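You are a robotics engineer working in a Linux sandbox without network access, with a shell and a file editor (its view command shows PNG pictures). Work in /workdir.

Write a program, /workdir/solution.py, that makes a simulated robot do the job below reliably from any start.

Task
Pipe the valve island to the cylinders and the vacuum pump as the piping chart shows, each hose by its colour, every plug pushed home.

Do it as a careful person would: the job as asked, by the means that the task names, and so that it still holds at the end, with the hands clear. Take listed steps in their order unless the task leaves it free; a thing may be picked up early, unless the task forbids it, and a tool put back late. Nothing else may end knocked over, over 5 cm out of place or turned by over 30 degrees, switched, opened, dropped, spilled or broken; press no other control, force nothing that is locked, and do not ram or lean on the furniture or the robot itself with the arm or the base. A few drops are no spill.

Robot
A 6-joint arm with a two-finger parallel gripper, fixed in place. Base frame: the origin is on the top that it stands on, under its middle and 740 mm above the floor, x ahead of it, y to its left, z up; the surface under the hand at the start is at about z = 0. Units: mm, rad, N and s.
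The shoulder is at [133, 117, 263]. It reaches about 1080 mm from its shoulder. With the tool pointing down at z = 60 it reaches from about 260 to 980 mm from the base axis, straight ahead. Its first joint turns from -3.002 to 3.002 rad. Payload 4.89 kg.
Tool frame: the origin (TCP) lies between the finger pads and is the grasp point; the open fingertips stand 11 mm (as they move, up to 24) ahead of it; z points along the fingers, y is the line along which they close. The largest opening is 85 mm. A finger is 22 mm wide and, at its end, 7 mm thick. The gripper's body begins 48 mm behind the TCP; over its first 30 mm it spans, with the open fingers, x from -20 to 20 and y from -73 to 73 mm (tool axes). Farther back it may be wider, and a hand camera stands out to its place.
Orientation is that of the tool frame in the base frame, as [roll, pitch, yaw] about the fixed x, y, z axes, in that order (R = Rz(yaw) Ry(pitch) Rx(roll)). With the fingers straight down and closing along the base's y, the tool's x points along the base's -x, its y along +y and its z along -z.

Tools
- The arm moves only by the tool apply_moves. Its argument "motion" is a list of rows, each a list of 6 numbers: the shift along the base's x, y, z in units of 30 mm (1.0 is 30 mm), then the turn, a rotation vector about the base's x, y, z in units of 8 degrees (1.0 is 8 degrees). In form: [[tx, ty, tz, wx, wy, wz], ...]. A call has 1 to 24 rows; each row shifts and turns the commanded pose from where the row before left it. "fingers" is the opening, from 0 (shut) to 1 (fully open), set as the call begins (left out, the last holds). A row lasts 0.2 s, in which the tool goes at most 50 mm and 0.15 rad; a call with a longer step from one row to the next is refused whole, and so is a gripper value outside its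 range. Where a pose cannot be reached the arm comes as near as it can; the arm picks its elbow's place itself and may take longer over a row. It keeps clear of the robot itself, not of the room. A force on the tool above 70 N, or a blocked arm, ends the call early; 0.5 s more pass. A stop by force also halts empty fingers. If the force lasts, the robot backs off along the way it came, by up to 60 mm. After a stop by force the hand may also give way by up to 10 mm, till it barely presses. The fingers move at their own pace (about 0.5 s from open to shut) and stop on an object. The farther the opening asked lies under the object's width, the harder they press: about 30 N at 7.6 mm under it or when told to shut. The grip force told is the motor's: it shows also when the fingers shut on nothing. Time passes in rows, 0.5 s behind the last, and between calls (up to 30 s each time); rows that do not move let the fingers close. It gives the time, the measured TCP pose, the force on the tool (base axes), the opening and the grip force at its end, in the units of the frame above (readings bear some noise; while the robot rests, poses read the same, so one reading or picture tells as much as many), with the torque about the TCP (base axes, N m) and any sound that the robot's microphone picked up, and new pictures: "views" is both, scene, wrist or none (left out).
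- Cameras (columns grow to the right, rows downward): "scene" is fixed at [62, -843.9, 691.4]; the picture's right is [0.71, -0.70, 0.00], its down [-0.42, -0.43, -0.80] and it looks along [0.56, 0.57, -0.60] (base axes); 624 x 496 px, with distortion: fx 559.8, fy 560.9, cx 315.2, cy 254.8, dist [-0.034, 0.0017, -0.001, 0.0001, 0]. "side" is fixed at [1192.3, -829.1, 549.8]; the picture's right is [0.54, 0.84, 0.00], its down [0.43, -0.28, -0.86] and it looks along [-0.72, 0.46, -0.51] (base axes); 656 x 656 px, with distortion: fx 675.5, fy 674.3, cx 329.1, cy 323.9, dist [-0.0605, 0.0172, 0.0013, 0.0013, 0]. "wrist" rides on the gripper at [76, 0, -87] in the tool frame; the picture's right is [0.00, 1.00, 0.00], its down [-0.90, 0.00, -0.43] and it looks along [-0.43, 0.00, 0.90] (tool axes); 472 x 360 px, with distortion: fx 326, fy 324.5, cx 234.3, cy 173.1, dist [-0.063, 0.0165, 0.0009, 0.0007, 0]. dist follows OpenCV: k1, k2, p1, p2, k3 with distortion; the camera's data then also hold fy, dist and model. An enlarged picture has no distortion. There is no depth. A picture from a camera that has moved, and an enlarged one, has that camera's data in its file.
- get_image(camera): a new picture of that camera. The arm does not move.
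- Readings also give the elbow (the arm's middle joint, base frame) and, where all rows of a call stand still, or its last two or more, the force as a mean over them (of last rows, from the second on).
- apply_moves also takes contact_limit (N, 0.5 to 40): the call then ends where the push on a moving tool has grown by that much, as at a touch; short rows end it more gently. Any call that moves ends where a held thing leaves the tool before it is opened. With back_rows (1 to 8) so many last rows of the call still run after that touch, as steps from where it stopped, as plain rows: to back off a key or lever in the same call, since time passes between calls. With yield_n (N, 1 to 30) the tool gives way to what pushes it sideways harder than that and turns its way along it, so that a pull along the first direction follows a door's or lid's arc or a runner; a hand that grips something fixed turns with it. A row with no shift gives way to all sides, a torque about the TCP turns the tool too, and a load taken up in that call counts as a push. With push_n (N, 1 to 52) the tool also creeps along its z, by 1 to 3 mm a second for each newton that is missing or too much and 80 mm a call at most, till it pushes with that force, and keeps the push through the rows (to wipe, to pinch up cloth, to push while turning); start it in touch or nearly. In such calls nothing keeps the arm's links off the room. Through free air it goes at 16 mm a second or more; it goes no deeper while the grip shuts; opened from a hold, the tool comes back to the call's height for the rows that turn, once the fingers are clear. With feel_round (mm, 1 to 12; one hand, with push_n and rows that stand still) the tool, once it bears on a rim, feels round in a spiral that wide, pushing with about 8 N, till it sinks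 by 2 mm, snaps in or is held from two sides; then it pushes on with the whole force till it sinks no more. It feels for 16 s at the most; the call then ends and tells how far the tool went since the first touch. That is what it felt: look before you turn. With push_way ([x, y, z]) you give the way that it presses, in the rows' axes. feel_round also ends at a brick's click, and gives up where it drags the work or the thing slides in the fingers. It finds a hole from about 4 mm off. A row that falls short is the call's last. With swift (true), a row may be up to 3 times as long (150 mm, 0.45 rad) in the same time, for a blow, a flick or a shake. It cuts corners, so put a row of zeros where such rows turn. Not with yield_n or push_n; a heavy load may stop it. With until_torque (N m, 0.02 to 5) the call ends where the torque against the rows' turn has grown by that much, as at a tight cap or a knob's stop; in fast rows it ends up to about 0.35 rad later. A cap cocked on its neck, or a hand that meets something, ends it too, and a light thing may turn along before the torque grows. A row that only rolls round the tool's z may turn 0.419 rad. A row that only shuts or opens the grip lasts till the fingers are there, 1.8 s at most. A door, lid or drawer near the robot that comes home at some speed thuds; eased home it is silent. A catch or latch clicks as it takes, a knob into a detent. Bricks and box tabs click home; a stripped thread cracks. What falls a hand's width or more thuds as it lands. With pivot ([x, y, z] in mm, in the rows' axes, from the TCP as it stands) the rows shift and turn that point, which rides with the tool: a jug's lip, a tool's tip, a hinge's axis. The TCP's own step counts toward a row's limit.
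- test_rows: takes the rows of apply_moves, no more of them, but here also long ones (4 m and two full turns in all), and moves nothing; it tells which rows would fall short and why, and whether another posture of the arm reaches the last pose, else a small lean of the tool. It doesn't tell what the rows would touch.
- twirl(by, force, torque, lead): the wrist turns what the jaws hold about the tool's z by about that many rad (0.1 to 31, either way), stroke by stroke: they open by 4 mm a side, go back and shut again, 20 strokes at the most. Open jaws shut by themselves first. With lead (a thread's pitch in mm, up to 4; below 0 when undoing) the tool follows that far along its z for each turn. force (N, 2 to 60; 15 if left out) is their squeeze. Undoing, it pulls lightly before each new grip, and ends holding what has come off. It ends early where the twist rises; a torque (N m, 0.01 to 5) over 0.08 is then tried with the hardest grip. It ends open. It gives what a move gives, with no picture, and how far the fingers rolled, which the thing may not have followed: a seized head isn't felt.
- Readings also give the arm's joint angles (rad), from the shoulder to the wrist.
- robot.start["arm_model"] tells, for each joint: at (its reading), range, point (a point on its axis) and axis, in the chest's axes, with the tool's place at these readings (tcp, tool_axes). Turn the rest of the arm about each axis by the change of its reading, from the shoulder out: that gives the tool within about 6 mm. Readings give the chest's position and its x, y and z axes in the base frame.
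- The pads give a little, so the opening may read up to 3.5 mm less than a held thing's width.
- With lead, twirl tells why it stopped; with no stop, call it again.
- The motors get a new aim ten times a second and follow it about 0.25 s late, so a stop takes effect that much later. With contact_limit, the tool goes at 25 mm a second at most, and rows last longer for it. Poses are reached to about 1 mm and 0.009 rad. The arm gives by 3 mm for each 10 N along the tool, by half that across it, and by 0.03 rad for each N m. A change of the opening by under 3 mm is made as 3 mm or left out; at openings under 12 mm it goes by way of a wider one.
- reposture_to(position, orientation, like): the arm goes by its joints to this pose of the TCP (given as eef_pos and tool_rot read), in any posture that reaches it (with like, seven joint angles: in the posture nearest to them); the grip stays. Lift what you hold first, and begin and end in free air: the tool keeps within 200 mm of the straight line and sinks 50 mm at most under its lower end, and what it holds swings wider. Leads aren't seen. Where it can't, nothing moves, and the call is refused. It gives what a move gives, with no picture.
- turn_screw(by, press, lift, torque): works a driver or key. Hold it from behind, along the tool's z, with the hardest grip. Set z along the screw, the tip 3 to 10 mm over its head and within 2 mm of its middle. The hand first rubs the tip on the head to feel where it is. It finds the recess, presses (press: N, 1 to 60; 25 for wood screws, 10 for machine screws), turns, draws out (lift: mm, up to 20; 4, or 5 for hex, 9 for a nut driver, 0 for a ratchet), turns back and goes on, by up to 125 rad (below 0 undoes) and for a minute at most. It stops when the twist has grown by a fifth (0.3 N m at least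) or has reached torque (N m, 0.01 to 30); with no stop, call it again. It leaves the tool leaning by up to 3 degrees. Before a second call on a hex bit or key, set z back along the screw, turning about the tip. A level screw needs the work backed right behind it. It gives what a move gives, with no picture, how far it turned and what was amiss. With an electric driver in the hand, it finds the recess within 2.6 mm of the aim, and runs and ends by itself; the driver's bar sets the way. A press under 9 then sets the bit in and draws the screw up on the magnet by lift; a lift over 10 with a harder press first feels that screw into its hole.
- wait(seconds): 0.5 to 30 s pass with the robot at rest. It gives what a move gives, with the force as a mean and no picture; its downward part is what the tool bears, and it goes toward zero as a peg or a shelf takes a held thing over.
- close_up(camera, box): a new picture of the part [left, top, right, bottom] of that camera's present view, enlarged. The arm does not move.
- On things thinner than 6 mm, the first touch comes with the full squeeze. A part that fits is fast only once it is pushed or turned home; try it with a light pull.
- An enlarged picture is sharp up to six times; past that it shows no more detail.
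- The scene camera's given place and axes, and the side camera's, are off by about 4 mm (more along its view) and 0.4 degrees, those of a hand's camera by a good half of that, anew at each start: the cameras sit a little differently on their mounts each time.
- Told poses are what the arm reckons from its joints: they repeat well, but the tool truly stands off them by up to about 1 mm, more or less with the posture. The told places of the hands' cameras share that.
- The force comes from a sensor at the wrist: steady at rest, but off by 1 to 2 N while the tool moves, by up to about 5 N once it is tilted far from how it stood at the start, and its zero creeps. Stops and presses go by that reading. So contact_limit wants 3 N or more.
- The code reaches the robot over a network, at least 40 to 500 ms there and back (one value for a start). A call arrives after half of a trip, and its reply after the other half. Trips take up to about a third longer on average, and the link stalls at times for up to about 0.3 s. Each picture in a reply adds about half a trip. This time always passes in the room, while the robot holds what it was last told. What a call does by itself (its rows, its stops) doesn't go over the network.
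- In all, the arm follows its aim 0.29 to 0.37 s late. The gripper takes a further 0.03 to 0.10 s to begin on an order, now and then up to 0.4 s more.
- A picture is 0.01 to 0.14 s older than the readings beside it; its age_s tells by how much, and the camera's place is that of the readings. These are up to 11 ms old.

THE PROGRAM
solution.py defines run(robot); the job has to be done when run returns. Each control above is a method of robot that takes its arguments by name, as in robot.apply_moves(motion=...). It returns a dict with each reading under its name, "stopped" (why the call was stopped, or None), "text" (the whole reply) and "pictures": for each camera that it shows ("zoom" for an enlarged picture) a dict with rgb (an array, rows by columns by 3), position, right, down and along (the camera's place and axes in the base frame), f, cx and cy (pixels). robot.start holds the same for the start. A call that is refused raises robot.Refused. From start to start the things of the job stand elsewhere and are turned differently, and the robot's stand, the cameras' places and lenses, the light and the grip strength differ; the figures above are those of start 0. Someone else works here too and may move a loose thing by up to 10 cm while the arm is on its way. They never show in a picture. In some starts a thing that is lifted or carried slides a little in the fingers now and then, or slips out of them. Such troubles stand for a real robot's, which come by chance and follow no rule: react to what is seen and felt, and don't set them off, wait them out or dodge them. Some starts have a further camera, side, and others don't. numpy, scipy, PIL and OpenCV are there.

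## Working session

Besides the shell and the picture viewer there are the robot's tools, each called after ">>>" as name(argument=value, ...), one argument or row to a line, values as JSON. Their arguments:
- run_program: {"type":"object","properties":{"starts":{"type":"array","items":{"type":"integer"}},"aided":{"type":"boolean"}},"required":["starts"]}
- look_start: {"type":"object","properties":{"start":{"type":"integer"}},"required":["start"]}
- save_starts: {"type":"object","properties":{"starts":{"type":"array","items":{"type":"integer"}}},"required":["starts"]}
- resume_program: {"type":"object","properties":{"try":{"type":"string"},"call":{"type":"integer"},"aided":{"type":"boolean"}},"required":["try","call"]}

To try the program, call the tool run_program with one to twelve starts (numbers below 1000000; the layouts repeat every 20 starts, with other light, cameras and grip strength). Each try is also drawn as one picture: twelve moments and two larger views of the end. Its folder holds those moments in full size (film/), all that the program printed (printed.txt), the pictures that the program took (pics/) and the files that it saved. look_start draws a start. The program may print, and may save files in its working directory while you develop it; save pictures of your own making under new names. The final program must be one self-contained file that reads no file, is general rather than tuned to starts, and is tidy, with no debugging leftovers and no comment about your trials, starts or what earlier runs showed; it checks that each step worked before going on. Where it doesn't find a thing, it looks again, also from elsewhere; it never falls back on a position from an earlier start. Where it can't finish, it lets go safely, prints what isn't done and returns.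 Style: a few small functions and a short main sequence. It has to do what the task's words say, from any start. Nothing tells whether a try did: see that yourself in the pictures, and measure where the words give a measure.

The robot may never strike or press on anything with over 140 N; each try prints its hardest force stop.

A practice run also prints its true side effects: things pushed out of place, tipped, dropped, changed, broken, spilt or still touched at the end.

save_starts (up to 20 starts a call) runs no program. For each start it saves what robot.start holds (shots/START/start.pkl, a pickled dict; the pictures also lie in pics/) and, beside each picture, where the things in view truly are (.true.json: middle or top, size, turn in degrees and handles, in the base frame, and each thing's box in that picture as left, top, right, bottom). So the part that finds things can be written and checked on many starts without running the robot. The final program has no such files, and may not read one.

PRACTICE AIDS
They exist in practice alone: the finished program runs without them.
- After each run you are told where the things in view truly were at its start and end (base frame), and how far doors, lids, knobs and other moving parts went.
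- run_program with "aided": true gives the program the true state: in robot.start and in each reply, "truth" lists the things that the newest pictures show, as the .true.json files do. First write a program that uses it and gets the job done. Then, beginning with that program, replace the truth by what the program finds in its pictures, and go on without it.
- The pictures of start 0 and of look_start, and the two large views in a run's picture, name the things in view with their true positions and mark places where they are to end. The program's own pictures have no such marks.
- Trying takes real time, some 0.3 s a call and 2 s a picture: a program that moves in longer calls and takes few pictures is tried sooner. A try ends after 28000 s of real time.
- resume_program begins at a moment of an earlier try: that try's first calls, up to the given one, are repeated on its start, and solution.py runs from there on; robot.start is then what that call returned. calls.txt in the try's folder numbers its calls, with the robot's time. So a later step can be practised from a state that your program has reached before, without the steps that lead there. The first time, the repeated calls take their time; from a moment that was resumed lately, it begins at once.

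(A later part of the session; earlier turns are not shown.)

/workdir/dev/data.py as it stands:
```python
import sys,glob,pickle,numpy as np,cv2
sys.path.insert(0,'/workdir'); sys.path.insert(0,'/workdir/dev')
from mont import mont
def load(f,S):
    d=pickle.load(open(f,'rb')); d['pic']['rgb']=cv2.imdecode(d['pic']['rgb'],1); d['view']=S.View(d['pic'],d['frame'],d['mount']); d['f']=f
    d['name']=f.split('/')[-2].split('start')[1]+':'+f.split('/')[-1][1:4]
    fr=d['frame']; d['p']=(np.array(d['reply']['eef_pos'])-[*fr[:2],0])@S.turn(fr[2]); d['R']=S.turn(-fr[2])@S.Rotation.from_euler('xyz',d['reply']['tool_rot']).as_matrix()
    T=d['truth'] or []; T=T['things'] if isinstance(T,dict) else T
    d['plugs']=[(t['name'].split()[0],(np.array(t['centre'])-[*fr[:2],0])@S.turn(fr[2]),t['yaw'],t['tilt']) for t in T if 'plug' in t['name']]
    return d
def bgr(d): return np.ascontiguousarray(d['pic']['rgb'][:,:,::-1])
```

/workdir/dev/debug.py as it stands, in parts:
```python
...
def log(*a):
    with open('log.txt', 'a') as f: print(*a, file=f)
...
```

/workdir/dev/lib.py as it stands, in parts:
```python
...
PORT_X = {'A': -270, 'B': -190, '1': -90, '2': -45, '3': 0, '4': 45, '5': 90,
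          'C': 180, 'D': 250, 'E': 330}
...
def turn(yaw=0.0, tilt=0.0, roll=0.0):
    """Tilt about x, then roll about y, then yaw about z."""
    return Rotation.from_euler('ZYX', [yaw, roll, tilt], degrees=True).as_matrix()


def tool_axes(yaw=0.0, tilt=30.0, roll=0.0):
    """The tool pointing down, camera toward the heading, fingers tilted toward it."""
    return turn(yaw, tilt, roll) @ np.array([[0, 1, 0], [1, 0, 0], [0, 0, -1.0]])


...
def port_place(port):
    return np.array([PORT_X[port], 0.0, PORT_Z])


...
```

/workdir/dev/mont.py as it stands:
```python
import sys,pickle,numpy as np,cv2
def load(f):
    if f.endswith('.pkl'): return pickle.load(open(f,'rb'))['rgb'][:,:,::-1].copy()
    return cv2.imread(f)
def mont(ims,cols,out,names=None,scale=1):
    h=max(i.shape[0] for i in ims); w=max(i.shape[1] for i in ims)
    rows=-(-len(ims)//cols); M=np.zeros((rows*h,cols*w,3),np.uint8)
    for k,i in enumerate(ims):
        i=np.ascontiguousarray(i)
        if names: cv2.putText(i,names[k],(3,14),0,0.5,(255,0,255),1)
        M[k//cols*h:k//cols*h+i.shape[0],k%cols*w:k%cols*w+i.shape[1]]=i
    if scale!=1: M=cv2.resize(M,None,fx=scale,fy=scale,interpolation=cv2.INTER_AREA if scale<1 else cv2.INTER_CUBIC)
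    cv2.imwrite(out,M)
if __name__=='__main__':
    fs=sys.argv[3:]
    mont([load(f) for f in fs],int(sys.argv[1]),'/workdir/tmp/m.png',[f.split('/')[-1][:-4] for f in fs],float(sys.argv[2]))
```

>>> run_program(
  starts=[2,9],
  aided=true,
)

```text
start 2: the program ran to its end; ended at 1156 s after 612 calls; force stops 0; side effects: none; picture: runs/007_start2/film.png
truly, at the start (base frame, mm): blue air hose middle [233.0, -487.0, 4.0]; blue hose plug middle [135.0, -414.0, 9.0], turned 34.0 degrees; blue hose plug middle [201.0, -369.0, 9.0], turned 34.0 degrees; red air hose middle [361.0, -456.0, 4.0]; red hose plug middle [298.0, -351.0, 9.0], turned 12.0 degrees; red hose plug middle [376.0, -335.0, 9.0], turned 12.0 degrees; green air hose middle [480.0, -479.0, 4.0]; green hose plug middle [450.0, -360.0, 9.0], turned -5.0 degrees; green hose plug middle [530.0, -367.0, 9.0], turned -5.0 degrees; yellow air hose middle [662.0, -513.0, 4.0]; yellow hose plug middle [585.0, -417.0, 9.0], turned 20.0 degrees; yellow hose plug middle [661.0, -390.0, 9.0], turned 20.0 degrees; black air hose middle [796.0, -572.0, 4.0]; black hose plug middle [735.0, -465.0, 9.0], turned 11.0 degrees; black hose plug middle [813.0, -451.0, 9.0], turned 11.0 degrees; piping chart middle [449.0, -24.0, 133.0], turned 3.0 degrees
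truly, at the end (base frame, mm): blue air hose middle [293.0, -405.0, 35.0]; blue hose plug middle [180.0, -302.0, 50.0], turned 1.0 degrees; blue hose plug middle [405.0, -302.0, 50.0], turned -1.0 degrees; red air hose middle [309.0, -414.0, 27.0]; red hose plug middle [260.0, -302.0, 50.0], turned 0.0 degrees; red hose plug middle [360.0, -302.0, 50.0], turned 0.0 degrees; green air hose middle [563.0, -414.0, 31.0]; green hose plug middle [495.0, -302.0, 50.0], turned 1.0 degrees; green hose plug middle [630.0, -302.0, 50.0], turned -1.0 degrees; yellow air hose middle [580.0, -400.0, 36.0]; yellow hose plug middle [451.0, -302.0, 50.0], turned 2.0 degrees; yellow hose plug middle [700.0, -302.0, 50.0], turned -1.0 degrees; black air hose middle [526.0, -499.0, 19.0]; black hose plug middle [540.0, -302.0, 50.0], turned 0.0 degrees; black hose plug middle [579.0, -636.0, -85.0], turned -120.0 degrees; piping chart middle [488.0, -65.0, 133.0], turned 11.0 degrees
Not done: no plug is seen home in 5, E

start 9: the program ran to its end; ended at 1286 s after 671 calls; force stops 0; side effects: none; picture: runs/007_start9/film.png
truly, at the start (base frame, mm): blue air hose middle [341.0, -486.0, 4.0]; blue hose plug middle [270.0, -386.0, 9.0], turned 16.0 degrees; blue hose plug middle [347.0, -364.0, 9.0], turned 16.0 degrees; red air hose middle [568.0, -440.0, 4.0]; red hose plug middle [533.0, -325.0, 9.0], turned -2.0 degrees; red hose plug middle [613.0, -325.0, 9.0], turned -3.0 degrees; green air hose middle [587.0, -438.0, 6.0]; green hose plug middle [591.0, -317.0, 9.0], turned -20.0 degrees; green hose plug middle [650.0, -337.0, 9.0], turned -13.0 degrees; yellow air hose middle [762.0, -463.0, 4.0]; yellow hose plug middle [742.0, -346.0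, 9.0], turned -11.0 degrees; yellow hose plug middle [821.0, -352.0, 9.0], turned -12.0 degrees; black air hose middle [868.0, -488.0, 4.0]; black hose plug middle [869.0, -362.0, 9.0], turned -17.0 degrees; black hose plug middle [941.0, -394.0, 9.0], turned -18.0 degrees; piping chart middle [461.0, 0.0, 133.0], turned 3.0 degrees
truly, at the end (base frame, mm): blue air hose middle [443.0, -354.0, 34.0]; blue hose plug middle [330.0, -252.0, 50.0], turned 0.0 degrees; blue hose plug middle [555.0, -252.0, 50.0], turned -1.0 degrees; red air hose middle [459.0, -363.0, 27.0]; red hose plug middle [410.0, -252.0, 50.0], turned 1.0 degrees; red hose plug middle [511.0, -253.0, 49.0], turned 2.0 degrees; green air hose middle [713.0, -362.0, 27.0]; green hose plug middle [645.0, -252.0, 50.0], turned -1.0 degrees; green hose plug middle [780.0, -252.0, 50.0], turned 0.0 degrees; yellow air hose middle [725.0, -350.0, 32.0]; yellow hose plug middle [601.0, -252.0, 50.0], turned 2.0 degrees; yellow hose plug middle [849.0, -252.0, 50.0], turned -1.0 degrees; black air hose middle [811.0, -353.0, 37.0]; black hose plug middle [691.0, -252.0, 50.0], turned 2.0 degrees; black hose plug middle [930.0, -252.0, 50.0], turned -1.0 degrees
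Not done: no plug is seen home in 5, E
```

```bash
cd /workdir; head -75 runs/007_start2/log.txt | cut -c1-190; echo; grep -v '^  #' runs/007_start2/log.txt | grep -v '^areas\|^draw_out.*True\|^plan_body\|^take.*True\|^push_home.*True' | tail -n +18| cut -c1-170 | head -120
```

```text
guess_row (.) -> ([ 451.6 -294.3    0.3] 0.86)
  #1 run/find_ports 4.5 [  -1.1 -170.5  350.1   -0.3   29.9    0. ] F [0.4, -0.8, 0.6] w 85.2   
  #3 find_ports/look_at 7.3 [  -0.2 -131.7  188.6    0.2   60.2   -0.2] F [-0.7, -0.9, 0.7] w 85.2   
centre_on_rings (. .) -> True
calibrate (. ({..})) -> True
   frame [451.09, -288.28, -0.23] mount [-0.0, 0.82, 1.27, 0.06, 0.01, -0.01]
  #5 find_ports/look_at 10.5 [ 36.6 -92.7 118.3  34.8  49.8   0. ] F [-0.8, -1.2, -1.0] w 85.2   
  #7 find_ports/look_at 13.8 [   0.2 -103.    96.4    0.4   30.    -0.1] F [-0.9, -0.6, 0.7] w 85.2   
  #9 find_ports/look_at 17.4 [-49.7 -88.6 112.4 -45.1  55.2   0.4] F [-1.4, 0.0, 0.7] w 85.2   
calibrate (. ({..} {..} {..} {..})) -> True
   frame [451.19, -289.72, 0.11] mount [0.4, 2.07, 0.38, 0.04, 0.09, 0.27]
  #11 read_chart/look_at 21.0 [ -0.7 -39.2 308.1  -0.   64.8  -0. ] F [-0.6, -0.1, -0.3] w 85.2   
read_chart (.) -> {A:blue B:red 1:red 2:blue 3:yellow 4:green 5:black C:green D:yellow E:black}
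== (. red (B 1))
  #13 survey/look_at 24.4 [-140.8 -216.1  215.6   -0.1   30.1    0. ] F [0.3, -0.2, -0.3] w 85.2   
survey (. red (B 1)) -> (((red [-152.  -62.    9.] 12 0.96) B) ((red [-73.8 -45.    9. ] 12 0.93) 1))
  #15 look_closely/look_at 27.4 [-140.2 -117.5  100.2   11.9   30.     0.1] F [0.1, -0.6, 0.4] w 85.2   
look_closely (. (red [-152.  -62.    9.] 12 0.96)) -> (. (red [-151.8  -63.     9. ] 12 0.99))
areas ((0 4) (-21 25)) -> [0 0 0]
areas ((9 22.50) (-20 12)) -> [0 0 0]
areas ((0 18.50) (-30 12)) -> [0 0 0]
plan_body_grip (. . (red [-151.8  -63.     9. ] 12 0.99)) -> ([-149.4  -74.3   26.9   12.    30.     0. ] 29)
  #17 connect/take 30.2 [-149.8  -74.8   90.2   11.9   30.     0.1] F [0.0, -1.0, 0.4] w 29.2   
  #18 connect/take 33.8 [-148.8  -74.4   27.1   12.5   29.7   -0.1] F [1.1, -0.6, -0.5] w 29.2   
  #19 connect/take 35.1 [-148.7  -74.5   27.2   12.4   29.8   -0.6] F [0.3, -0.3, 0.6] w 19.2   
take (. [-149.4  -74.3   26.9   12.    30.     0. ] 29 (17 20.50)) -> True
  #20 connect/draw_out 39.3 [-149.   -83.    98.7   12.4   29.8   -0.6] F [-0.3, -0.4, -0.3] w 19.2   
draw_out (. [ 0. -9.  0.]) -> True
  #22 connect/plug_in 43.1 [-190.1  -82.    83.1    0.1   30.     0.2] F [0.1, -1.1, -0.5] w 18.8   
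fit_plug (. [-190.2  -70.    65. ]) -> ([-189.   -70.    65.9] [-0.6  2.2  1.3] 0.64)
plug_in_hand (. . red ([ 1.3 -0.  21.7] [..])) -> ([ 1.8  0.  20.9] [..])
  #24 plug_in/push_home 46.8 [-190.1  -45.3   67.3    0.5   29.3    0.3] F [0.3, -1.2, -0.2] w 18.8   
  #25 plug_in/push_home 48.5 [-189.5  -31.6   67.9    0.7   29.2   -0.1] F [-1.2, -5.3, -1.1] w 18.8   
  #26 plug_in/push_home 51.6 [-189.7  -24.2   68.5    0.4   27.6   -0.1] F [-0.6, -0.8, 0.0] w 18.8 stopped in row 12: the force on the tool snap 
push_home (. [-189.9  -26.4   67.3    0.6   29.4    0. ]) -> True
  #27 connect/plug_in 52.9 [-189.7  -24.3   68.5    0.4   27.6   -0.2] F [-0.1, -0.7, 0.0] w 27.5   
  #28 connect/plug_in 54.8 [-190.2  -45.   108.8    0.4   27.6   -0.2] F [-0.3, -0.9, -0.3] w 27.5   
plug_in (. red B ([ 1.3 -0.  21.7] [..])) -> True
  #30 survey/look_at 57.6 [ -89.3 -216.9  215.7    0.2   30.     0.1] F [-0.1, -0.5, -0.2] w 85.2   
survey (. red (1)) -> (((red [-72. -44.   9.] -18 0.94) 1))
  #32 look_closely/look_at 60.5 [-90.7 -97.9  99.9 -18.2  30.   -0.2] F [-0.1, -0.3, 0.1] w 85.2   
look_closely (. (red [-72. -44.   9.] -18 0.94)) -> (. (red [-72. -44.   9.] -18 0.99))
areas ((0 4) (-21 25)) -> [0 0 0]
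areas ((9 22.50) (-20 12)) -> [0 0 0]
areas ((0 18.50) (-30 12)) -> [0 0 0]
plan_body_grip (. . (red [-72. -44.   9.] -18 0.99)) -> ([-75.6 -55.   26.9 -18.   30.    0. ] 29)
  #34 connect/take 63.2 [-75.4 -55.2  90.7 -18.2  30.   -0.2] F [-0.5, -0.2, 0.6] w 29.2   
  #35 connect/take 66.8 [-75.5 -55.2  25.9 -17.7  30.    0.4] F [-0.5, 0.2, 1.9] w 29.2   
  #36 connect/take 68.0 [-75.5 -55.4  26.4 -17.7  29.9   0.4] F [0.3, -1.1, 2.4] w 18.8   
take (. [-75.6 -55.   26.9 -18.   30.    0. ] 29 (17 20.50)) -> True
  #37 connect/draw_out 73.0 [-75.5 -83.   98.1 -17.7  30.    0.4] F [-0.5, -0.6, -0.4] w 18.8   
draw_out (. [  0. -28.   0.]) -> True
  #39 connect/plug_in 76.0 [-89.8 -82.   82.6   0.   29.9  -0.1] F [-0.2, -0.4, 0.6] w 18.8   
fit_plug (. [-89.8 -70.   65.2]) -> ([-89.9 -71.8  65.1] [ 0.  -1.3 15.2] 0.59)
plug_in_hand (. . red ([ 1.7  0.  21. ] [..])) -> ([ 0.2 -0.  20.3] [..])
  #41 plug_in/push_home 79.7 [-89.9 -45.2  66.8   0.1  32.8   0.1] F [-0.5, -1.5, -0.2] w 18.8   
  #42 plug_in/push_home 81.3 [-90.1 -36.8  65.9  -0.2  32.7  -0.4] F [0.0, -0.9, -0.7] w 18.8 stopped in row 2: the force on the tool   
push_home (. [-90.  -25.7  66.9  -0.   33.    0. ]) -> False
  #43 connect/plug_in 84.3 [-90.4 -81.9  82.9  -0.2  30.1  -0. ] F [-0.1, -0.1, -0.2] w 18.8   
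fit_plug (. [-90.3 -71.6  65.4]) -> ([-90.5 -71.2  65.2] [ 0.6  1.9 15.8] 0.59)
plug_in_hand (. . red ([ 0.2 -0.  20.3] [..])) -> ([ 0.3 -0.  20.7] [..])
  #45 plug_in/push_home 88.0 [-89.7 -45.   67.2  -0.1  32.7  -0.1] F [-0.6, -0.9, 0.0] w 18.8   
  #46 plug_in/push_home 89.7 [-90.4 -31.6  66.1  -0.7  32.3   0.2] F [0.8, -7.7, -6.3] w 18.8   
  #47 plug_in/push_home 92.9 [-90.1 -24.1  67.4  -0.5  30.7   0.1] F [0.0, -1.2, 1.1] w 18.8 stopped in row 12: the force on the tool snap 
push_home (. [-90.1 -26.   67.2  -0.6  32.9   0. ]) -> True
  #48 connect/plug_in 94.1 [-90.1 -24.1  67.4  -0.5  30.7   0.1] F [0.2, -0.3, 0.7] w 27.5   
  #49 connect/plug_in 95.9 [-90.6 -47.  106.1  -0.5  30.7   0.1] F [0.1, -0.2, -0.5] w 27.5   
plug_in (. red 1 ([ 1.7  0.  21. ] [..])) -> True
== (. green (4 C))
  #51 survey/look_at 99.2 [ 112.7 -217.1  215.5   -0.4   30.     0.1] F [0.5, -0.3, 0.2] w 85.2   
survey (. green (4 C)) -> (((green [ 79.  -77.9   9. ] -3 0.95) C) ((green [  0.1 -71.    9. ] -3 0.92) 4))
  #53 look_closely/look_at 102.2 [  75.2 -134.6  100.    -2.8   30.1   -0.3] F [0.8, -0.8, 0.6] w 85.2   
look_closely (. (green [ 79.  -77.9   9. ] -3 0.95)) -> (. (green [ 79.9 -79.    9. ] -6 0.98))
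areas ((0 4) (-21 25)) -> [0 0 0]
areas ((9 22.50) (-20 12)) -> [0 0 0]

push_home (. [-90.  -25.7  66.9  -0.   33.    0. ]) -> False
fit_plug (. [-90.3 -71.6  65.4]) -> ([-90.5 -71.2  65.2] [ 0.6  1.9 15.8] 0.59)
plug_in_hand (. . red ([ 0.2 -0.  20.3] [..])) -> ([ 0.3 -0.  20.7] [..])
plug_in (. red 1 ([ 1.7  0.  21. ] [..])) -> True
== (. green (4 C))
survey (. green (4 C)) -> (((green [ 79.  -77.9   9. ] -3 0.95) C) ((green [  0.1 -71.    9. ] -3 0.92) 4))
look_closely (. (green [ 79.  -77.9   9. ] -3 0.95)) -> (. (green [ 79.9 -79.    9. ] -6 0.98))
fit_plug (. [180.1 -70.   65. ]) -> ([180.1 -70.4  65.9] [-0.1  2.  -2. ] 0.61)
plug_in_hand (. . green ([ 0.9 -0.  21.2] [..])) -> ([ 1.   0.  20.2] [..])
plug_in (. green C ([ 0.9 -0.  21.2] [..])) -> True
survey (. green (4)) -> (((green [ 15.4 -77.2   9. ] 36 0.95) 4))
look_closely (. (green [ 15.4 -77.2   9. ] 36 0.95)) -> (. (green [ 16. -78.   9.] 39 0.98))
fit_plug (. [ 45.5 -70.5  64.8]) -> ([ 45.6 -69.8  65.4] [  0.5   1.8 -10.7] 0.57)
plug_in_hand (. . green ([ 0.5  0.  21.4] [..])) -> ([ 1.4  0.  21.2] [..])
plug_in (. green 4 ([ 0.5  0.  21.4] [..])) -> True
== (. blue (A 2))
survey (. blue (A 2)) -> (((blue [-249.4  -79.8    9. ] 36 0.94) 2) ((blue [-314.8 -124.6    9. ] 36 0.93) A))
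look_closely (. (blue [-249.4  -79.8    9. ] 36 0.94)) -> (. (blue [-247.5  -80.8    9. ] 33 0.98))
fit_plug (. [-44.6 -70.   65. ]) -> ([-44.6 -69.6  65.8] [0.4 2.  0. ] 0.61)
plug_in_hand (. . blue ([ 1.4  0.  21. ] [..])) -> ([ 2.2 -0.  20.6] [..])
plug_in (. blue 2 ([ 1.4  0.  21. ] [..])) -> True
survey (. blue (A)) -> (((blue [-246.9 -131.5    9. ] 60 0.97) A))
look_closely (. (blue [-246.9 -131.5    9. ] 60 0.97)) -> (. (blue [-246. -132.    9.] 60 0.97))
fit_plug (. [-270.2  -71.    64.4]) -> ([-269.7  -70.    65.7] [  0.9   1.8 -12. ] 0.62)
plug_in_hand (. . blue ([ 0.6 -0.  22. ] [..])) -> ([ 2.1  0.  21.3] [..])
plug_in (. blue A ([ 0.6 -0.  22. ] [..])) -> True
== (. black (5 E))
survey (. black (5 E)) -> (((black [ 285.  -177.8    9. ] 9 0.85) 5) ((black [ 362. -164.    9.] 12 0.81) E))
look_closely (. (black [ 285.  -177.8    9. ] 9 0.85)) -> (. (black [ 285.2 -177.1    9. ] 9 0.95))
fit_plug (. [ 90.3 -70.2  65.2]) -> ([ 90.7 -71.7  65. ] [ 0.4 -1.1 -3.1] 0.59)
plug_in_hand (. . black ([ 2.2  0.  20.2] [..])) -> ([ 0.8  0.  19.6] [..])
push_home (. [ 89.9 -22.9  67.7  -0.4  23.1   0. ]) -> False
fit_plug (. [ 89.9 -71.6  65.3]) -> ([ 89.9 -71.7  63.8] [ 0.3 -3.8 -3.1] 0.56)
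plug_in_hand (. . black ([ 0.8  0.  19.6] [..])) -> ([-0.   0.  20.8] [..])
push_home (. [ 89.9 -24.5  68.2  -0.6  28.7   0.1]) -> False
fit_plug (. [ 89.7 -71.2  63.3]) -> ([ 90.1 -71.6  63.4] [-0.4  1.9 -2.8] 0.57)
plug_in_hand (. . black ([-0.   0.  20.8] [..])) -> ([-0.3  0.  20.5] [..])
push_home (. [ 90.  -24.   70.2  -0.2  28.6   0.1]) -> False
fit_plug (. [ 89.5 -72.   63.5]) -> ([ 90.  -71.9  63.2] [-0.   2.1 -2.8] 0.57)
plug_in_hand (. . black ([-0.3  0.  20.5] [..])) -> ([-0.4  0.  20.9] [..])
push_home (. [ 90.  -24.1  66.6  -0.2  28.4   0.1]) -> False
plug_in (. black 5 ([ 2.2  0.  20.2] [..])) -> False
put_down (. [ 286.4 -186.1   27.2    8.8   20.2    0. ]) -> None
survey (. black (5 E)) -> (((black [ 272. -178.    9.] 15 0.87) 5) ((black [ 301.5 -159.2    9. ] 33 0.95) E))
look_closely (. (black [ 272. -178.    9.] 15 0.87)) -> (. (black [ 273.2 -176.7    9. ] 15 0.87))
fit_plug (. [ 90.6 -70.2  65.1]) -> ([ 90.9 -71.1  65.6] [ 0.  -0.1 -2.2] 0.59)
plug_in_hand (. . black ([ 1.8  0.  20.6] [..])) -> ([ 1.3  0.  19.7] [..])
plug_in (. black 5 ([ 1.8  0.  20.6] [..])) -> True
survey (. black (E)) -> (((black [ 290.4 -150.7    9. ] -63 0.97) E))
look_closely (. (black [ 290.4 -150.7    9. ] -63 0.97)) -> (. (black [ 291.1 -150.5    9. ] -63 0.99))
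fit_plug (. [329.7 -70.4  64.9]) -> ([329.3 -70.9  66.2] [-0.2  1.9 14.7] 0.64)
plug_in_hand (. . black ([ 0.5 -0.  21.1] [..])) -> ([ 0.8 -0.  19.7] [..])
plug_in (. black E ([ 0.5 -0.  21.1] [..])) -> True
== (. yellow (3 D))
survey (. yellow (3 D)) -> (((yellow [122. -26.   9.] -12 0.88) 3) ((yellow [211.7 -45.    9. ] -18 0.91) D))
look_closely (. (yellow [122. -26.   9.] -12 0.88)) -> (. (yellow [121.8 -27.    9. ] -12 0.94))
draw_out (. [ -7.8 -62.    0. ]) -> False
put_down (. [ 136.8 -180.1   28.4   -3.    10.     0. ]) -> None
move_by_hose (. . (yellow [121.8 -27.    9. ] -12 0.94) 3) -> True
survey (. yellow (3 D)) -> (((yellow [138. -68.   9.] 0 0.95) 3) ((yellow [191.7 -69.    9. ] 6 0.88) D))
look_closely (. (yellow [138. -68.   9.] 0 0.95)) -> (. (yellow [138. -69.   9.] 0 0.98))
fit_plug (. [  0.9 -70.3  65. ]) -> ([  1.  -70.6  65.4] [ 0.6  2.7 -2.3] 0.61)
plug_in_hand (. . yellow ([ 1.1 -0.  21.5] [..])) -> ([ 1.1  0.  21. ] [..])
plug_in (. yellow 3 ([ 1.1 -0.  21.5] [..])) -> True
survey (. yellow (D)) -> (((yellow [211.  -26.1   9. ] 3 0.85) D))
look_closely (. (yellow [211.  -26.1   9. ] 3 0.85)) -> (. (yellow [212.1 -27.    9. ] 3 0.92))
fit_plug (. [250.8 -69.3  65.3]) -> ([250.8 -70.7  62.6] [ 1.7 -4.2 -4. ] 0.53)
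plug_in_hand (. . yellow ([-0.1 -0.  27.5] [..])) -> ([-2.7  0.  29.2] [..])
push_home (. [249.8 -22.7  78.1  -1.7  21.5   0.2]) -> False
fit_plug (. [249.5 -71.8  62.8]) -> ([249.3 -72.3  64.3] [-1.2  6.4 -2.3] 0.47)
plug_in_hand (. . yellow ([-2.7  0.  29.2] [..])) -> ([-2.3 -0.  27.5] [..])
plug_in (. yellow D ([-0.1 -0.  27.5] [..])) -> True
fit_plug (. [-270.   -14.5   50. ]) -> ([-269.9  -13.9   51.3] [-0.4 -1.6 36.3] 0.39)
gap_at (. A blue) -> -0.59
fit_plug (. [-190.   -14.5   50. ]) -> ([-190.   -13.7   49.8] [0.1 0.3 0.7] 0.49)
gap_at (. B red) -> -0.79
fit_plug (. [-90.  -14.5  50. ]) -> ([-89.9 -13.6  50. ] [-0.6  2.1 17. ] 0.52)
gap_at (. 1 red) -> -0.86
fit_plug (. [-45.  -14.5  50. ]) -> ([-45.6 -13.7  48.6] [-1.5  1.9  2. ] 0.44)
gap_at (. 2 blue) -> -0.82
fit_plug (. [  0.  -14.5  50. ]) -> ([  1.1 -13.6  47.8] [ 2.7  1.1 39.6] 0.50)
gap_at (. 3 yellow) -> -0.93
fit_plug (. [ 45.  -14.5  50. ]) -> ([ 46.9 -14.2  48.2] [ 2.   0.6 32.5] 0.48)
gap_at (. 4 green) -> -0.27
fit_plug (. [ 90.  -14.5  50. ]) -> ([ 89.5 -13.8  49.9] [-0.3  3.  -0.5] 0.51)
gap_at (. 5 black) -> None
fit_plug (. [180.  -14.5  50. ]) -> ([180.2 -15.1  50.6] [ 1.4 -2.9 -2.6] 0.44)
gap_at (. C green) -> 0.57
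fit_plug (. [250.  -14.5  50. ]) -> ([248.5 -21.7  50.1] [-3.4 -0.2 -0.9] 0.58)
gap_at (. D yellow) -> 7.25
fit_plug (. [330.  -14.5  50. ]) -> ([328.6 -14.5  51.1] [-1.3  2.8 13.3] 0.46)
gap_at (. E black) -> -0.01
press_from_behind (. D 7.25) -> None
inspect (.) -> {'E', '3', 'C', '1', 'B', 'A', '4', '2'}
== (. red (B 1))
== (. green (4 C))
== (. blue (A 2))
== (. black (5 E))
survey (. black (5)) -> (((black [-46.9 -18.9   9. ] 96 0.55) 5))
look_closely (. (black [-46.9 -18.9   9. ] 96 0.55)) -> (. (black [-46.9 -18.9   9. ] 96 0))
move_by_hose (. . (black [-46.9 -18.9   9. ] 96 0) 5) -> False
survey (. black (5)) -> (((black [ -5.1 -18.5   9. ] -96 0.55) 5))
look_closely (. (black [ -5.1 -18.5   9. ] -96 0.55)) -> (. (black [ -5.1 -18.5   9. ] -96 0))
move_by_hose (. . (black [ -5.1 -18.5   9. ] -96 0) 5) -> False
survey (. black (5)) -> (((black [-47.1 -18.9   9. ] 96 0.57) 5))
look_closely (. (black [-47.1 -18.9   9. ] 96 0.57)) -> (. (black [-47.1 -18.9   9. ] 96 0))
move_by_hose (. . (black [-47.1 -18.9   9. ] 96 0) 5) -> False
survey (. black (5)) -> (((black [-79.9 -18.6   9. ] 96 0.54) 5))
look_closely (. (black [-79.9 -18.6   9. ] 96 0.54)) -> (. (black [-79.9 -18.6   9. ] 96 0))
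move_by_hose (. . (black [-79.9 -18.6   9. ] 96 0) 5) -> False
survey (. black (5)) -> (((black [-81.  -18.8   9. ] 93 0.60) 5))
look_closely (. (black [-81.  -18.8   9. ] 93 0.60)) -> (. (black [-81.  -18.8   9. ] 93 0))
move_by_hose (. . (black [-81.  -18.8   9. ] 93 0) 5) -> False
== (. yellow (3 D))
fit_plug (. [-270.   -14.5   50. ]) -> ([-269.9  -14.    50. ] [ 0.5 -0.8 37.1] 0.37)
gap_at (. A blue) -> -0.52
fit_plug (. [-190.   -14.5   50. ]) -> ([-189.8  -13.8   49.4] [-0.2  0.2  0.1] 0.47)
gap_at (. B red) -> -0.70
fit_plug (. [-90.  -14.5  50. ]) -> ([-90.4 -14.   49.8] [-0.4  0.1 16.7] 0.51)
gap_at (. 1 red) -> -0.53
```

View /workdir/runs/007_start2/film.png

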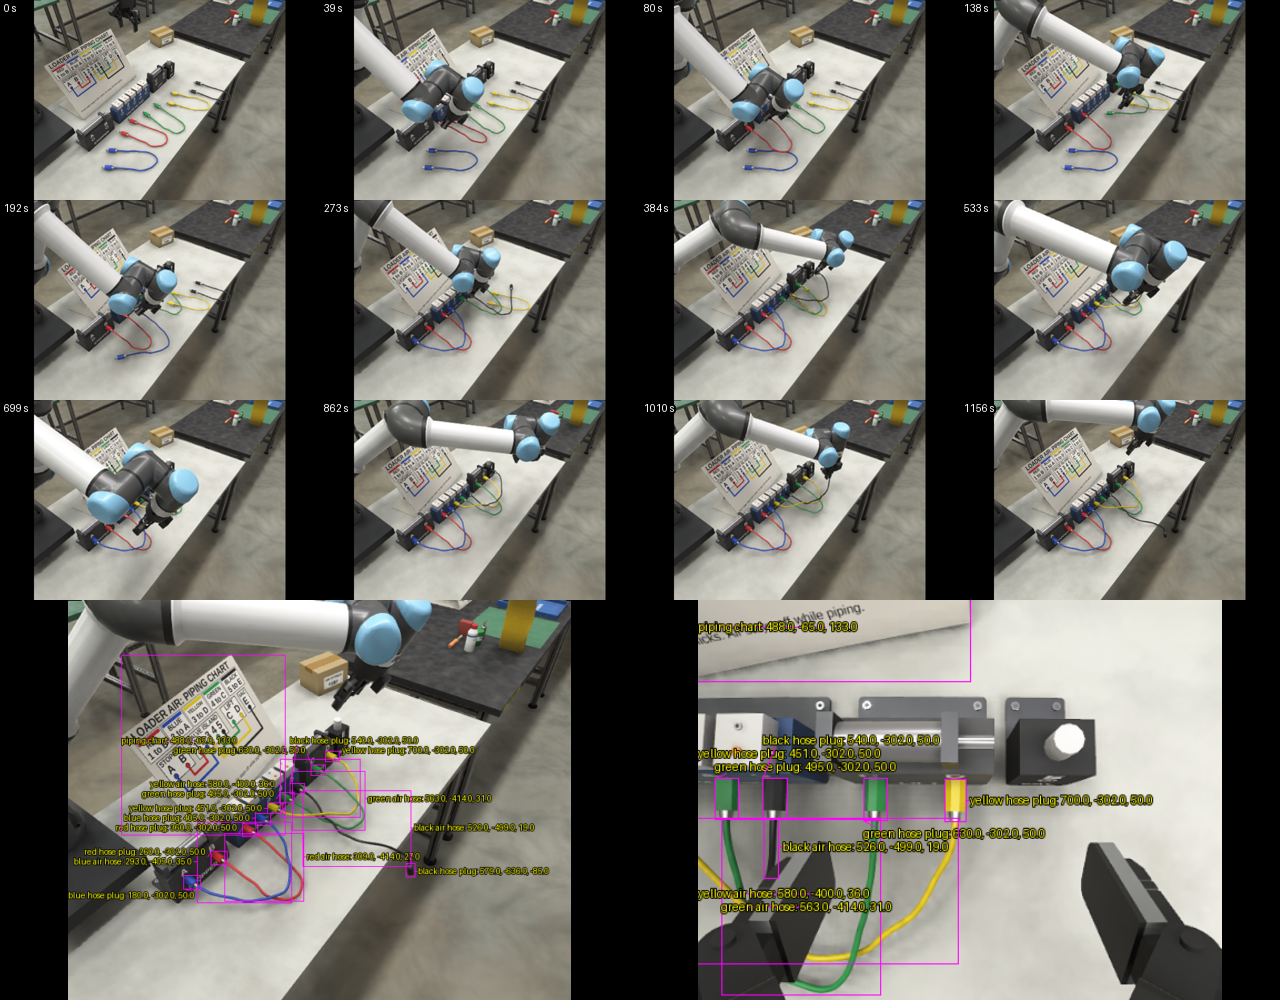

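```bash
cd /workdir; awk '/== \(. black/{n++} n==1' runs/007_start2/log.txt | grep '^  #' | head -32 | cut -c1-170; cat > dev/t_ins.py <<'E'
# per insertion attempt: true stem-tip error at the commanded home pose, and outcome
from data import *
import lib as S, re
np.set_printoptions(precision=1,suppress=True,linewidth=200)
for run in sorted(glob.glob(sys.argv[1])):
    L=open(run+'/log.txt').read().split('\n'); s=int(run.split('start')[1])
    for f in sorted(glob.glob(run+'/v*zoom.pkl')):
        d=load(f,S); n=int(f.split('/v')[-1][:3])
        if not d['plugs']: continue
        true=np.array([round(d['frame'][0]/50)*50,round((d['frame'][1]+40)/50)*50-40,0.])
        l=[x for x in L if x.startswith('  #%d '%(n+1)) or x.startswith('  #%d '%(n+2)) or x.startswith('  #%d '%(n+3))]
        if len(l)<2 or 'push_home' not in l[0]: continue
        col,c,yaw,tilt=min(d['plugs'],key=lambda p:np.linalg.norm(p[1]-d['p']))
        ax=S.turn(yaw,tilt-90)[:,1]; tip=(c+24.5*ax-d['p'])@d['R']; axt=ax@d['R']; out=[]
        for x in l[:2]:
            p=np.array(re.search(r'\[(.*?)\]',x).group(1).split(),float); R=S.tool_axes(*p[3:])
            t=S.turn(d['frame'][2])@(p[:3]+R@tip)+[*d['frame'][:2],0]-true
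            port=min(S.PORT_X,key=lambda k:abs(S.PORT_X[k]-t[0])); out.append(t-S.port_place(port))
        a=R@axt
        print(d['name'],col,port,*out,'pitch %.0f yaw %.0f'%(np.degrees(a[2]),np.degrees(-a[0])),'MISS' if out[1][1]<3 else 'snap' if 'snap' in ' '.join(l) else 'NOSNAP')
E
cd dev; python t_ins.py '/workdir/runs/007*'
```

```text
  #119 survey/look_at 242.5 [ 210.1 -216.7  214.3   -0.3   29.8   -0. ] F [-0.4, -0.8, 0.2] w 85.2   
  #121 look_closely/look_at 245.5 [ 267.8 -228.6  100.7  -30.6   30.     0.1] F [0.2, -0.3, 0.5] w 85.2   
  #123 connect/take 249.3 [ 286.6 -185.8   89.9    8.9   20.2    0. ] F [0.2, -0.4, -0.6] w 29.2   
  #124 connect/take 252.9 [ 286.4 -186.1   27.2    8.8   20.2    0. ] F [0.3, -0.4, 0.3] w 29.2   
  #125 connect/take 254.1 [ 286.4 -186.1   27.2    8.8   20.2    0. ] F [0.6, -0.3, 0.4] w 18.8   
  #126 connect/draw_out 258.3 [ 286.6 -186.4   98.8    8.8   20.2    0. ] F [0.9, -0.7, -1.1] w 18.8   
  #128 connect/plug_in 269.5 [ 90.2 -82.1  81.6   0.1  29.8  -0.4] F [0.1, -0.7, -0.2] w 18.8   
  #130 plug_in/push_home 273.2 [ 89.4 -41.8  67.1  -0.3  23.1   0.1] F [0.1, -0.2, -0.4] w 18.8   
  #131 plug_in/push_home 274.9 [ 90.1 -35.2  68.8  -0.3  22.4   0. ] F [0.5, -2.2, -0.6] w 18.8 stopped in row 2: the force on the tool   
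  #132 connect/plug_in 277.9 [ 89.8 -82.1  81.8  -0.3  30.   -0.3] F [-0.3, -0.3, -0.2] w 18.8   
  #134 plug_in/push_home 281.6 [ 89.7 -43.7  67.9  -0.2  29.    0.3] F [-0.1, -1.0, 0.2] w 18.8   
  #135 plug_in/push_home 283.3 [ 90.  -36.7  68.3  -0.8  27.3   0.2] F [-0.3, -2.2, 0.1] w 18.8 stopped in row 2: the force on the tool   
  #136 connect/plug_in 286.2 [ 89.7 -81.6  81.3   0.2  30.2  -0.2] F [-0.3, -0.2, -0.4] w 18.8   
  #138 plug_in/push_home 289.9 [ 90.2 -44.   70.5  -0.3  28.8   0.1] F [-0.2, -1.0, -0.1] w 18.8   
  #139 plug_in/push_home 291.5 [ 90.3 -37.1  70.9  -0.3  27.4   0.3] F [0.0, -1.9, -0.7] w 18.8 stopped in row 2: the force on the tool   
  #140 connect/plug_in 294.5 [ 89.5 -82.   81.4   0.1  30.2  -0.2] F [-0.1, 0.0, -0.4] w 18.8   
  #142 plug_in/push_home 298.2 [ 89.9 -43.   66.1  -0.3  28.2   0.3] F [0.0, -1.1, -0.4] w 18.8   
  #143 plug_in/push_home 299.9 [ 90.6 -36.8  68.1  -0.4  27.2   0.1] F [-0.5, -3.1, -0.4] w 18.8 stopped in row 2: the force on the tool   
  #144 connect/plug_in 301.9 [ 89.7 -81.6  81.2   0.1  30.3   0.3] F [0.1, -0.6, -0.3] w 18.8   
  #145 connect/put_down 306.1 [ 285.4 -185.4   84.1    8.3   20.3   -0.5] F [-0.1, -0.8, -1.0] w 18.8   
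  #146 connect/put_down 308.9 [ 285.8 -186.    43.7    8.9   20.1   -0. ] F [0.3, -0.8, -1.2] w 18.8 stopped in row 2: the force on the tool   
  #147 connect/put_down 310.2 [ 285.9 -186.1   43.9    8.9   20.1   -0. ] F [0.0, -0.8, -0.1] w 28.8   
  #148 connect/put_down 312.3 [ 287.  -186.3  109.4    8.9   20.1   -0. ] F [0.2, -0.2, -0.8] w 28.8   
  #150 survey/look_at 315.2 [ 209.5 -216.9  215.7    0.1   29.9    0.3] F [0.1, -0.8, -0.5] w 85.2   
  #152 survey/look_at 318.6 [ 309.3 -205.7  215.5  -39.9   30.    -0.4] F [0.1, -0.7, 0.4] w 85.2   
  #154 look_closely/look_at 321.4 [ 261.3 -230.5  100.2  -25.    29.9    0.1] F [-0.6, -0.5, 0.3] w 85.2   
  #156 connect/take 325.1 [ 275.5 -185.2   89.    14.7   20.3    0.3] F [0.2, -1.7, -1.0] w 28.8   
  #157 connect/take 328.6 [ 275.1 -185.1   27.6   15.2   19.9    0.2] F [0.2, -0.4, -0.1] w 28.8   
  #158 connect/take 330.3 [ 275.1 -185.2   27.7   15.1   20.    -0.4] F [-0.6, -0.8, 0.4] w 18.8   
  #159 connect/draw_out 334.4 [ 274.8 -184.8   99.    15.1   20.1   -0.3] F [0.4, -1.5, -1.0] w 18.8   
  #161 connect/plug_in 345.1 [ 90.7 -82.   82.1   0.3  29.7   0.2] F [0.2, -1.1, -0.7] w 18.8   
  #163 plug_in/push_home 348.8 [ 90.  -42.1  68.2  -0.   21.8  -0.1] F [0.2, -1.2, -0.1] w 18.8   
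2:023 red B [ 0.6 -7.  -0.3] [1.2 6.7 0.2] pitch -1 yaw 1 snap
2:040 red 1 [-0.3 -6.9  2.1] [-0.2  1.5  1.1] pitch 3 yaw -0 MISS
2:044 red 1 [-0.5 -6.9  2. ] [-0.9  6.4  0.7] pitch 2 yaw -1 snap
2:061 green C [-0.1 -6.6  0.4] [0.  6.8 0.4] pitch -1 yaw 0 snap
2:078 green 4 [-0.4 -5.7 -0.7] [-0.6  7.4 -0.4] pitch -1 yaw 0 snap
2:095 blue 2 [-0.4 -6.6  0.5] [-0.4  6.8  0.6] pitch -1 yaw -1 snap
2:112 blue A [ 0.1 -6.8 -0.8] [0.3 6.4 0. ] pitch 0 yaw -0 snap
2:129 black 5 [-0.8 -6.1  1.5] [-0.1  0.3  2.8] pitch 3 yaw -0 MISS
2:133 black 5 [-0.4 -6.6  5.7] [ 0.3 -0.   5. ] pitch 7 yaw -1 MISS
2:137 black 5 [ 0.7 -6.5  8.5] [0.7 0.1 8. ] pitch 7 yaw -1 MISS
2:141 black 5 [ 0.4 -6.2  3.7] [ 1.2 -0.3  5. ] pitch 7 yaw -1 MISS
2:162 black 5 [ 0.4 -7.   1.4] [0.5 6.2 0.5] pitch 2 yaw -0 snap
2:179 black E [ 0.5 -6.6 -1.1] [ 0.3  6.8 -0.2] pitch -0 yaw 0 snap
2:210 yellow 3 [-0.6 -8.1  0. ] [-0.1  6.7 -0.2] pitch -1 yaw 0 snap
2:227 yellow D [ 0.5 -5.7  6.3] [0.7 0.9 4.9] pitch 6 yaw -1 MISS
2:231 yellow D [-0.7 -7.7  0.6] [-0.1  7.2  1.6] pitch 1 yaw -0 NOSNAP
9:023 red B [-0.3 -6.9  0.2] [-0.3  6.7  0.1] pitch -1 yaw -0 snap
9:068 red 1 [-1.1 -6.5  2. ] [-1.5  6.7  1.9] pitch 2 yaw 3 snap
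9:085 green C [-0.9 -7.   1.7] [0.  0.6 2.6] pitch 2 yaw 0 MISS
9:089 green C [ 0.  -5.3  2.5] [0.3 0.9 2.4] pitch 3 yaw 0 MISS
9:093 green C [-0.3 -6.8  1.3] [-0.4  6.4  1.2] pitch -1 yaw 1 NOSNAP
9:124 green 4 [ 0.2 -7.   1.2] [0.5 6.7 0.8] pitch 0 yaw -0 snap
9:141 blue 2 [-0.2 -6.2 -0.1] [-0.2  7.2  0.4] pitch -1 yaw 1 snap
9:158 blue A [-0.6 -6.1  0.5] [-0.5  7.3 -0.9] pitch -1 yaw -0 snap
9:175 black 5 [-0.1 -6.3  2.3] [ 0.   2.4 -0. ] pitch 4 yaw -1 MISS
9:179 black 5 [ 0.3 -7.2  3.3] [0.2 4.  0.3] pitch 4 yaw -1 snap
9:196 black E [-1.6 -8.2  1.8] [-0.9  6.5  0.3] pitch 3 yaw 1 snap
9:227 yellow 3 [ 0.6 -7.3  0.6] [0.8 6.3 0.4] pitch -2 yaw -0 snap
9:244 yellow D [-1.9 -8.5  5.3] [-1.6 -0.6  5.1] pitch 19 yaw 4 MISS
9:264 yellow D [ 0.2 -7.6 -0.6] [ 0.   6.8 -0.5] pitch -1 yaw -0 snap
9:287 green C [-0.9 -7.4  0.4] [-0.4  6.6  0.5] pitch -1 yaw 0 snap
```

```bash
cd /workdir; grep -v '^  #' runs/007_start9/log.txt | awk '/^inspect/{exit} {print}' | grep -v '^fit_plug\|^draw_out.*True\|^plug_in_hand\|^take.*True\|^push_home.*True' | tail -n +8| cut -c1-150
```

```text
== (. red (B 1))
survey (. red (B 1)) -> (((red [-68. -86.   9.] -3 0.95) B) ((red [ 12.1 -85.    9. ] -3 0.92) 1))
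look_closely (. (red [-68. -86.   9.] -3 0.95)) -> (. (red [-68. -86.   9.] -3 0.98))
areas ((0 4) (-21 25)) -> [0 0 0]
areas ((9 22.50) (-20 12)) -> [0 0 0]
areas ((0 18.50) (-30 12)) -> [0 0 0]
plan_body_grip (. . (red [-68. -86.   9.] -3 0.98)) -> ([-68.6 -97.5  26.9  -3.   30.    0. ] 29)
plug_in (. red B ([ 0.6  0.  21.1] [..])) -> True
survey (. red (1)) -> (((red [  8. -82.   9.] -45 0.93) 1))
look_closely (. (red [  8. -82.   9.] -45 0.93)) -> (. (red [  6.  -82.6   9. ] -45 0.98))
areas ((0 4) (-21 25)) -> [0 0 0]
areas ((9 22.50) (-20 12)) -> [302   0 239]
areas ((0 18.50) (-30 12)) -> [199   0 158]
areas ((9 19.50) (-20 12)) -> [229   0 179]
areas ((0 15.50) (-30 12)) -> [112   0  97]
plan_body_grip (. . (red [  6.  -82.6   9. ] -45 0.98)) -> None
put_down (. [  86.  -140.3   28.4    0.    10.     0. ]) -> None
move_by_hose (. . (red [  6.  -82.6   9. ] -45 0.98) 1) -> True
survey (. red (1)) -> (((red [ 47.5 -86.8   9. ] -33 0.95) 1))
look_closely (. (red [ 47.5 -86.8   9. ] -33 0.95)) -> (. (red [ 46. -88.   9.] -33 0.96))
areas ((0 4) (-21 25)) -> [0 0 0]
areas ((9 22.50) (-20 12)) -> [83  0 68]
areas ((0 18.50) (-30 12)) -> [212   0 198]
areas ((9 19.50) (-20 12)) -> [65  0 55]
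areas ((0 15.50) (-30 12)) -> [162   0 153]
plan_body_grip (. . (red [ 46. -88.   9.] -33 0.96)) -> None
put_down (. [  70.7 -160.1   28.4    6.    10.     0. ]) -> None
move_by_hose (. . (red [ 46. -88.   9.] -33 0.96) 1) -> True
survey (. red (1)) -> (((red [ 17.  -79.8   9. ] -12 0.96) 1))
look_closely (. (red [ 17.  -79.8   9. ] -12 0.96)) -> (. (red [ 17.2 -81.2   9. ] -12 0.98))
areas ((0 4) (-21 25)) -> [0 0 0]
areas ((9 22.50) (-20 12)) -> [180   0   0]
areas ((0 18.50) (-30 12)) -> [166   0  32]
plan_body_grip (. . (red [ 17.2 -81.2   9. ] -12 0.98)) -> ([ 15.7 -88.2  29.6 -12.   15.    0. ] 29)
plug_in (. red 1 ([ 1.1 -0.  27.3] [..])) -> True
== (. green (4 C))
survey (. green (4 C)) -> (((green [  -7.4 -116.2    9. ] -36 0.92) C) ((green [-28.8 -88.5   9. ] -57 0.91) 4))
look_closely (. (green [  -7.4 -116.2    9. ] -36 0.92)) -> (. (green [  -6.6 -116.8    9. ] -39 0.98))
areas ((0 4) (-21 25)) -> [0 0 0]
areas ((9 22.50) (-20 12)) -> [0 0 0]
areas ((0 18.50) (-30 12)) -> [0 0 0]
plan_body_grip (. . (green [  -6.6 -116.8    9. ] -39 0.98)) -> ([ -13.9 -125.7   26.9  -39.    30.     0. ] 29)
push_home (. [180.1 -26.8  67.5   0.5  32.3  -0. ]) -> False
push_home (. [180.1 -26.9  67.9   0.3  32.4  -0. ]) -> False
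plug_in (. green C ([ 1.6 -0.  21.7] [..])) -> True
survey (. green (4)) -> (((green [-119.3 -125.2    9. ] 75 0.91) 4))
look_closely (. (green [-119.3 -125.2    9. ] 75 0.91)) -> (. (green [-114.6 -124.7    9. ] 72 0.95))
areas ((0 4) (-21 25)) -> [0 0 0]
areas ((9 22.50) (-20 12)) -> [0 0 0]
areas ((0 18.50) (-30 12)) -> [147 147   0]
areas ((9 19.50) (-20 12)) -> [0 0 0]
areas ((0 15.50) (-30 12)) -> [120 120   0]
plan_body_grip (. . (green [-114.6 -124.7    9. ] 72 0.95)) -> None
put_down (. [ -42.8 -200.3   28.4    3.    10.     0. ]) -> None
move_by_hose (. . (green [-114.6 -124.7    9. ] 72 0.95) 4) -> True
survey (. green (4)) -> (((green [   8.9 -101.6    9. ] 24 0.96) 4))
look_closely (. (green [   8.9 -101.6    9. ] 24 0.96)) -> (. (green [   9.1 -102.4    9. ] 24 0.98))
areas ((0 4) (-21 25)) -> [0 0 0]
areas ((9 22.50) (-20 12)) -> [0 0 0]
areas ((0 18.50) (-30 12)) -> [0 0 0]
plan_body_grip (. . (green [   9.1 -102.4    9. ] 24 0.98)) -> ([  13.8 -112.9   26.9   24.    30.     0. ] 29)
plug_in (. green 4 ([ 1.5 -0.  21.2] [..])) -> True
== (. blue (A 2))
survey (. blue (A 2)) -> (((blue [-252.3 -125.     9. ] 18 0.94) 2) ((blue [-329.3 -147.4    9. ] 18 0.91) A))
look_closely (. (blue [-252.3 -125.     9. ] 18 0.94)) -> (. (blue [-252.3 -125.     9. ] 18 0.98))
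areas ((0 4) (-21 25)) -> [0 0 0]
areas ((9 22.50) (-20 12)) -> [0 0 0]
areas ((0 18.50) (-30 12)) -> [0 0 0]
plan_body_grip (. . (blue [-252.3 -125.     9. ] 18 0.98)) -> ([-248.7 -136.    26.9   18.    30.     0. ] 29)
plug_in (. blue 2 ([ 0.9  0.  20.9] [..])) -> True
survey (. blue (A)) -> (((blue [-252. -148.    9.] 60 0.98) A))
look_closely (. (blue [-252. -148.    9.] 60 0.98)) -> (. (blue [-252.9 -145.5    9. ] 60 0.97))
areas ((0 4) (-21 25)) -> [0 0 0]
areas ((9 22.50) (-20 12)) -> [0 0 0]
areas ((0 18.50) (-30 12)) -> [0 0 0]
plan_body_grip (. . (blue [-252.9 -145.5    9. ] 60 0.97)) -> ([-242.9 -151.3   26.9   60.    30.     0. ] 29)
plug_in (. blue A ([ 1.  -0.  21.6] [..])) -> True
== (. black (5 E))
survey (. black (5 E)) -> (((black [ 268. -124.    9.] -18 0.94) 5) ((black [ 340. -156.    9.] -18 0.89) E))
look_closely (. (black [ 268. -124.    9.] -18 0.94)) -> (. (black [ 267.7 -125.     9. ] -18 0.97))
areas ((0 4) (-21 25)) -> [0 0 0]
areas ((9 22.50) (-20 12)) -> [0 0 0]
areas ((0 18.50) (-30 12)) -> [0 0 0]
plan_body_grip (. . (black [ 267.7 -125.     9. ] -18 0.97)) -> ([ 265.  -133.2   26.9  -18.    20.     0. ] 29)
push_home (. [ 89.9 -24.4  68.   -0.8  23.7   0.1]) -> False
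plug_in (. black 5 ([ 1.5 -0.  20.5] [..])) -> True
survey (. black (E)) -> (((black [ 289. -124.    9.] -54 0.88) E))
look_closely (. (black [ 289. -124.    9.] -54 0.88)) -> (. (black [ 288.8 -123.4    9. ] -54 0.94))
areas ((0 4) (-21 25)) -> [0 0 0]
areas ((9 22.50) (-20 12)) -> [0 0 0]
areas ((0 18.50) (-30 12)) -> [0 0 0]
plan_body_grip (. . (black [ 288.8 -123.4    9. ] -54 0.94)) -> ([ 279.5 -130.2   26.9  -54.    30.     0. ] 29)
plug_in (. black E ([ 0.9 -0.  21.2] [..])) -> True
== (. yellow (3 D))
survey (. yellow (3 D)) -> (((yellow [ 142. -106.    9.] -12 0.93) 3) ((yellow [ 220.2 -113.     9. ] -12 0.95) D))
look_closely (. (yellow [ 142. -106.    9.] -12 0.93)) -> (. (yellow [ 141.8 -107.     9. ] -12 0.97))
areas ((0 4) (-21 25)) -> [0 0 0]
areas ((9 22.50) (-20 12)) -> [78 78  0]
areas ((0 18.50) (-30 12)) -> [94 94  0]
areas ((9 19.50) (-20 12)) -> [51 51  0]
areas ((0 15.50) (-30 12)) -> [45 45  0]
plan_body_grip (. . (yellow [ 141.8 -107.     9. ] -12 0.97)) -> None
put_down (. [ 111.8 -210.3   28.4    0.    10.     0. ]) -> None
move_by_hose (. . (yellow [ 141.8 -107.     9. ] -12 0.97) 3) -> True
survey (. yellow (3 D)) -> (((yellow [ 107.  -148.1    9. ] 6 0.97) 3) ((yellow [ 206. -141.    9.] 0 0.92) D))
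look_closely (. (yellow [ 107.  -148.1    9. ] 6 0.97)) -> (. (yellow [ 107.2 -147.1    9. ] 9 0.98))
areas ((0 4) (-21 25)) -> [0 0 0]
areas ((9 22.50) (-20 12)) -> [0 0 0]
areas ((0 18.50) (-30 12)) -> [0 0 0]
plan_body_grip (. . (yellow [ 107.2 -147.1    9. ] 9 0.98)) -> ([ 109.  -158.5   26.9    9.    30.     0. ] 29)
plug_in (. yellow 3 ([ 1.8  0.  21.3] [..])) -> True
survey (. yellow (D)) -> (((yellow [ 210. -118.    9.] -57 0.97) D))
look_closely (. (yellow [ 210. -118.    9.] -57 0.97)) -> (. (yellow [ 210. -118.    9.] -57 0.98))
areas ((0 4) (-21 25)) -> [0 0 0]
areas ((9 22.50) (-20 12)) -> [72 72 26]
areas ((0 18.50) (-30 12)) -> [58 58  0]
areas ((9 19.50) (-20 12)) -> [46 46  0]
areas ((0 15.50) (-30 12)) -> [1 1 0]
plan_body_grip (. . (yellow [ 210. -118.    9.] -57 0.98)) -> ([ 204.1 -121.9   29.6  -57.    15.     0. ] 23)
push_home (. [250.2 -27.2  61.8   1.4  35.5  -0.5]) -> False
plug_in (. yellow D ([ 2.1 -0.  21.4] [..])) -> False
put_down (. [ 203.8 -122.5   29.1  -57.2   15.4    0.1]) -> None
survey (. yellow (D)) -> (((yellow [ 216. -112.    9.] -54 0.97) D))
look_closely (. (yellow [ 216. -112.    9.] -54 0.97)) -> (. (yellow [ 216. -112.    9.] -57 0.98))
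areas ((0 4) (-21 25)) -> [0 0 0]
areas ((9 22.50) (-20 12)) -> [0 0 0]
areas ((0 18.50) (-30 12)) -> [0 0 0]
plan_body_grip (. . (yellow [ 216. -112.    9.] -57 0.98)) -> ([ 206.3 -118.3   26.9  -57.    30.     0. ] 29)
plug_in (. yellow D ([ 0.9 -0.  21.3] [..])) -> True
gap_at (. A blue) -> -0.61
gap_at (. B red) -> -0.09
gap_at (. 1 red) -> 0.53
gap_at (. 2 blue) -> -0.73
gap_at (. 3 yellow) -> -0.68
gap_at (. 4 green) -> -0.49
gap_at (. 5 black) -> None
gap_at (. C green) -> None
gap_at (. D yellow) -> -1.16
gap_at (. E black) -> None
```

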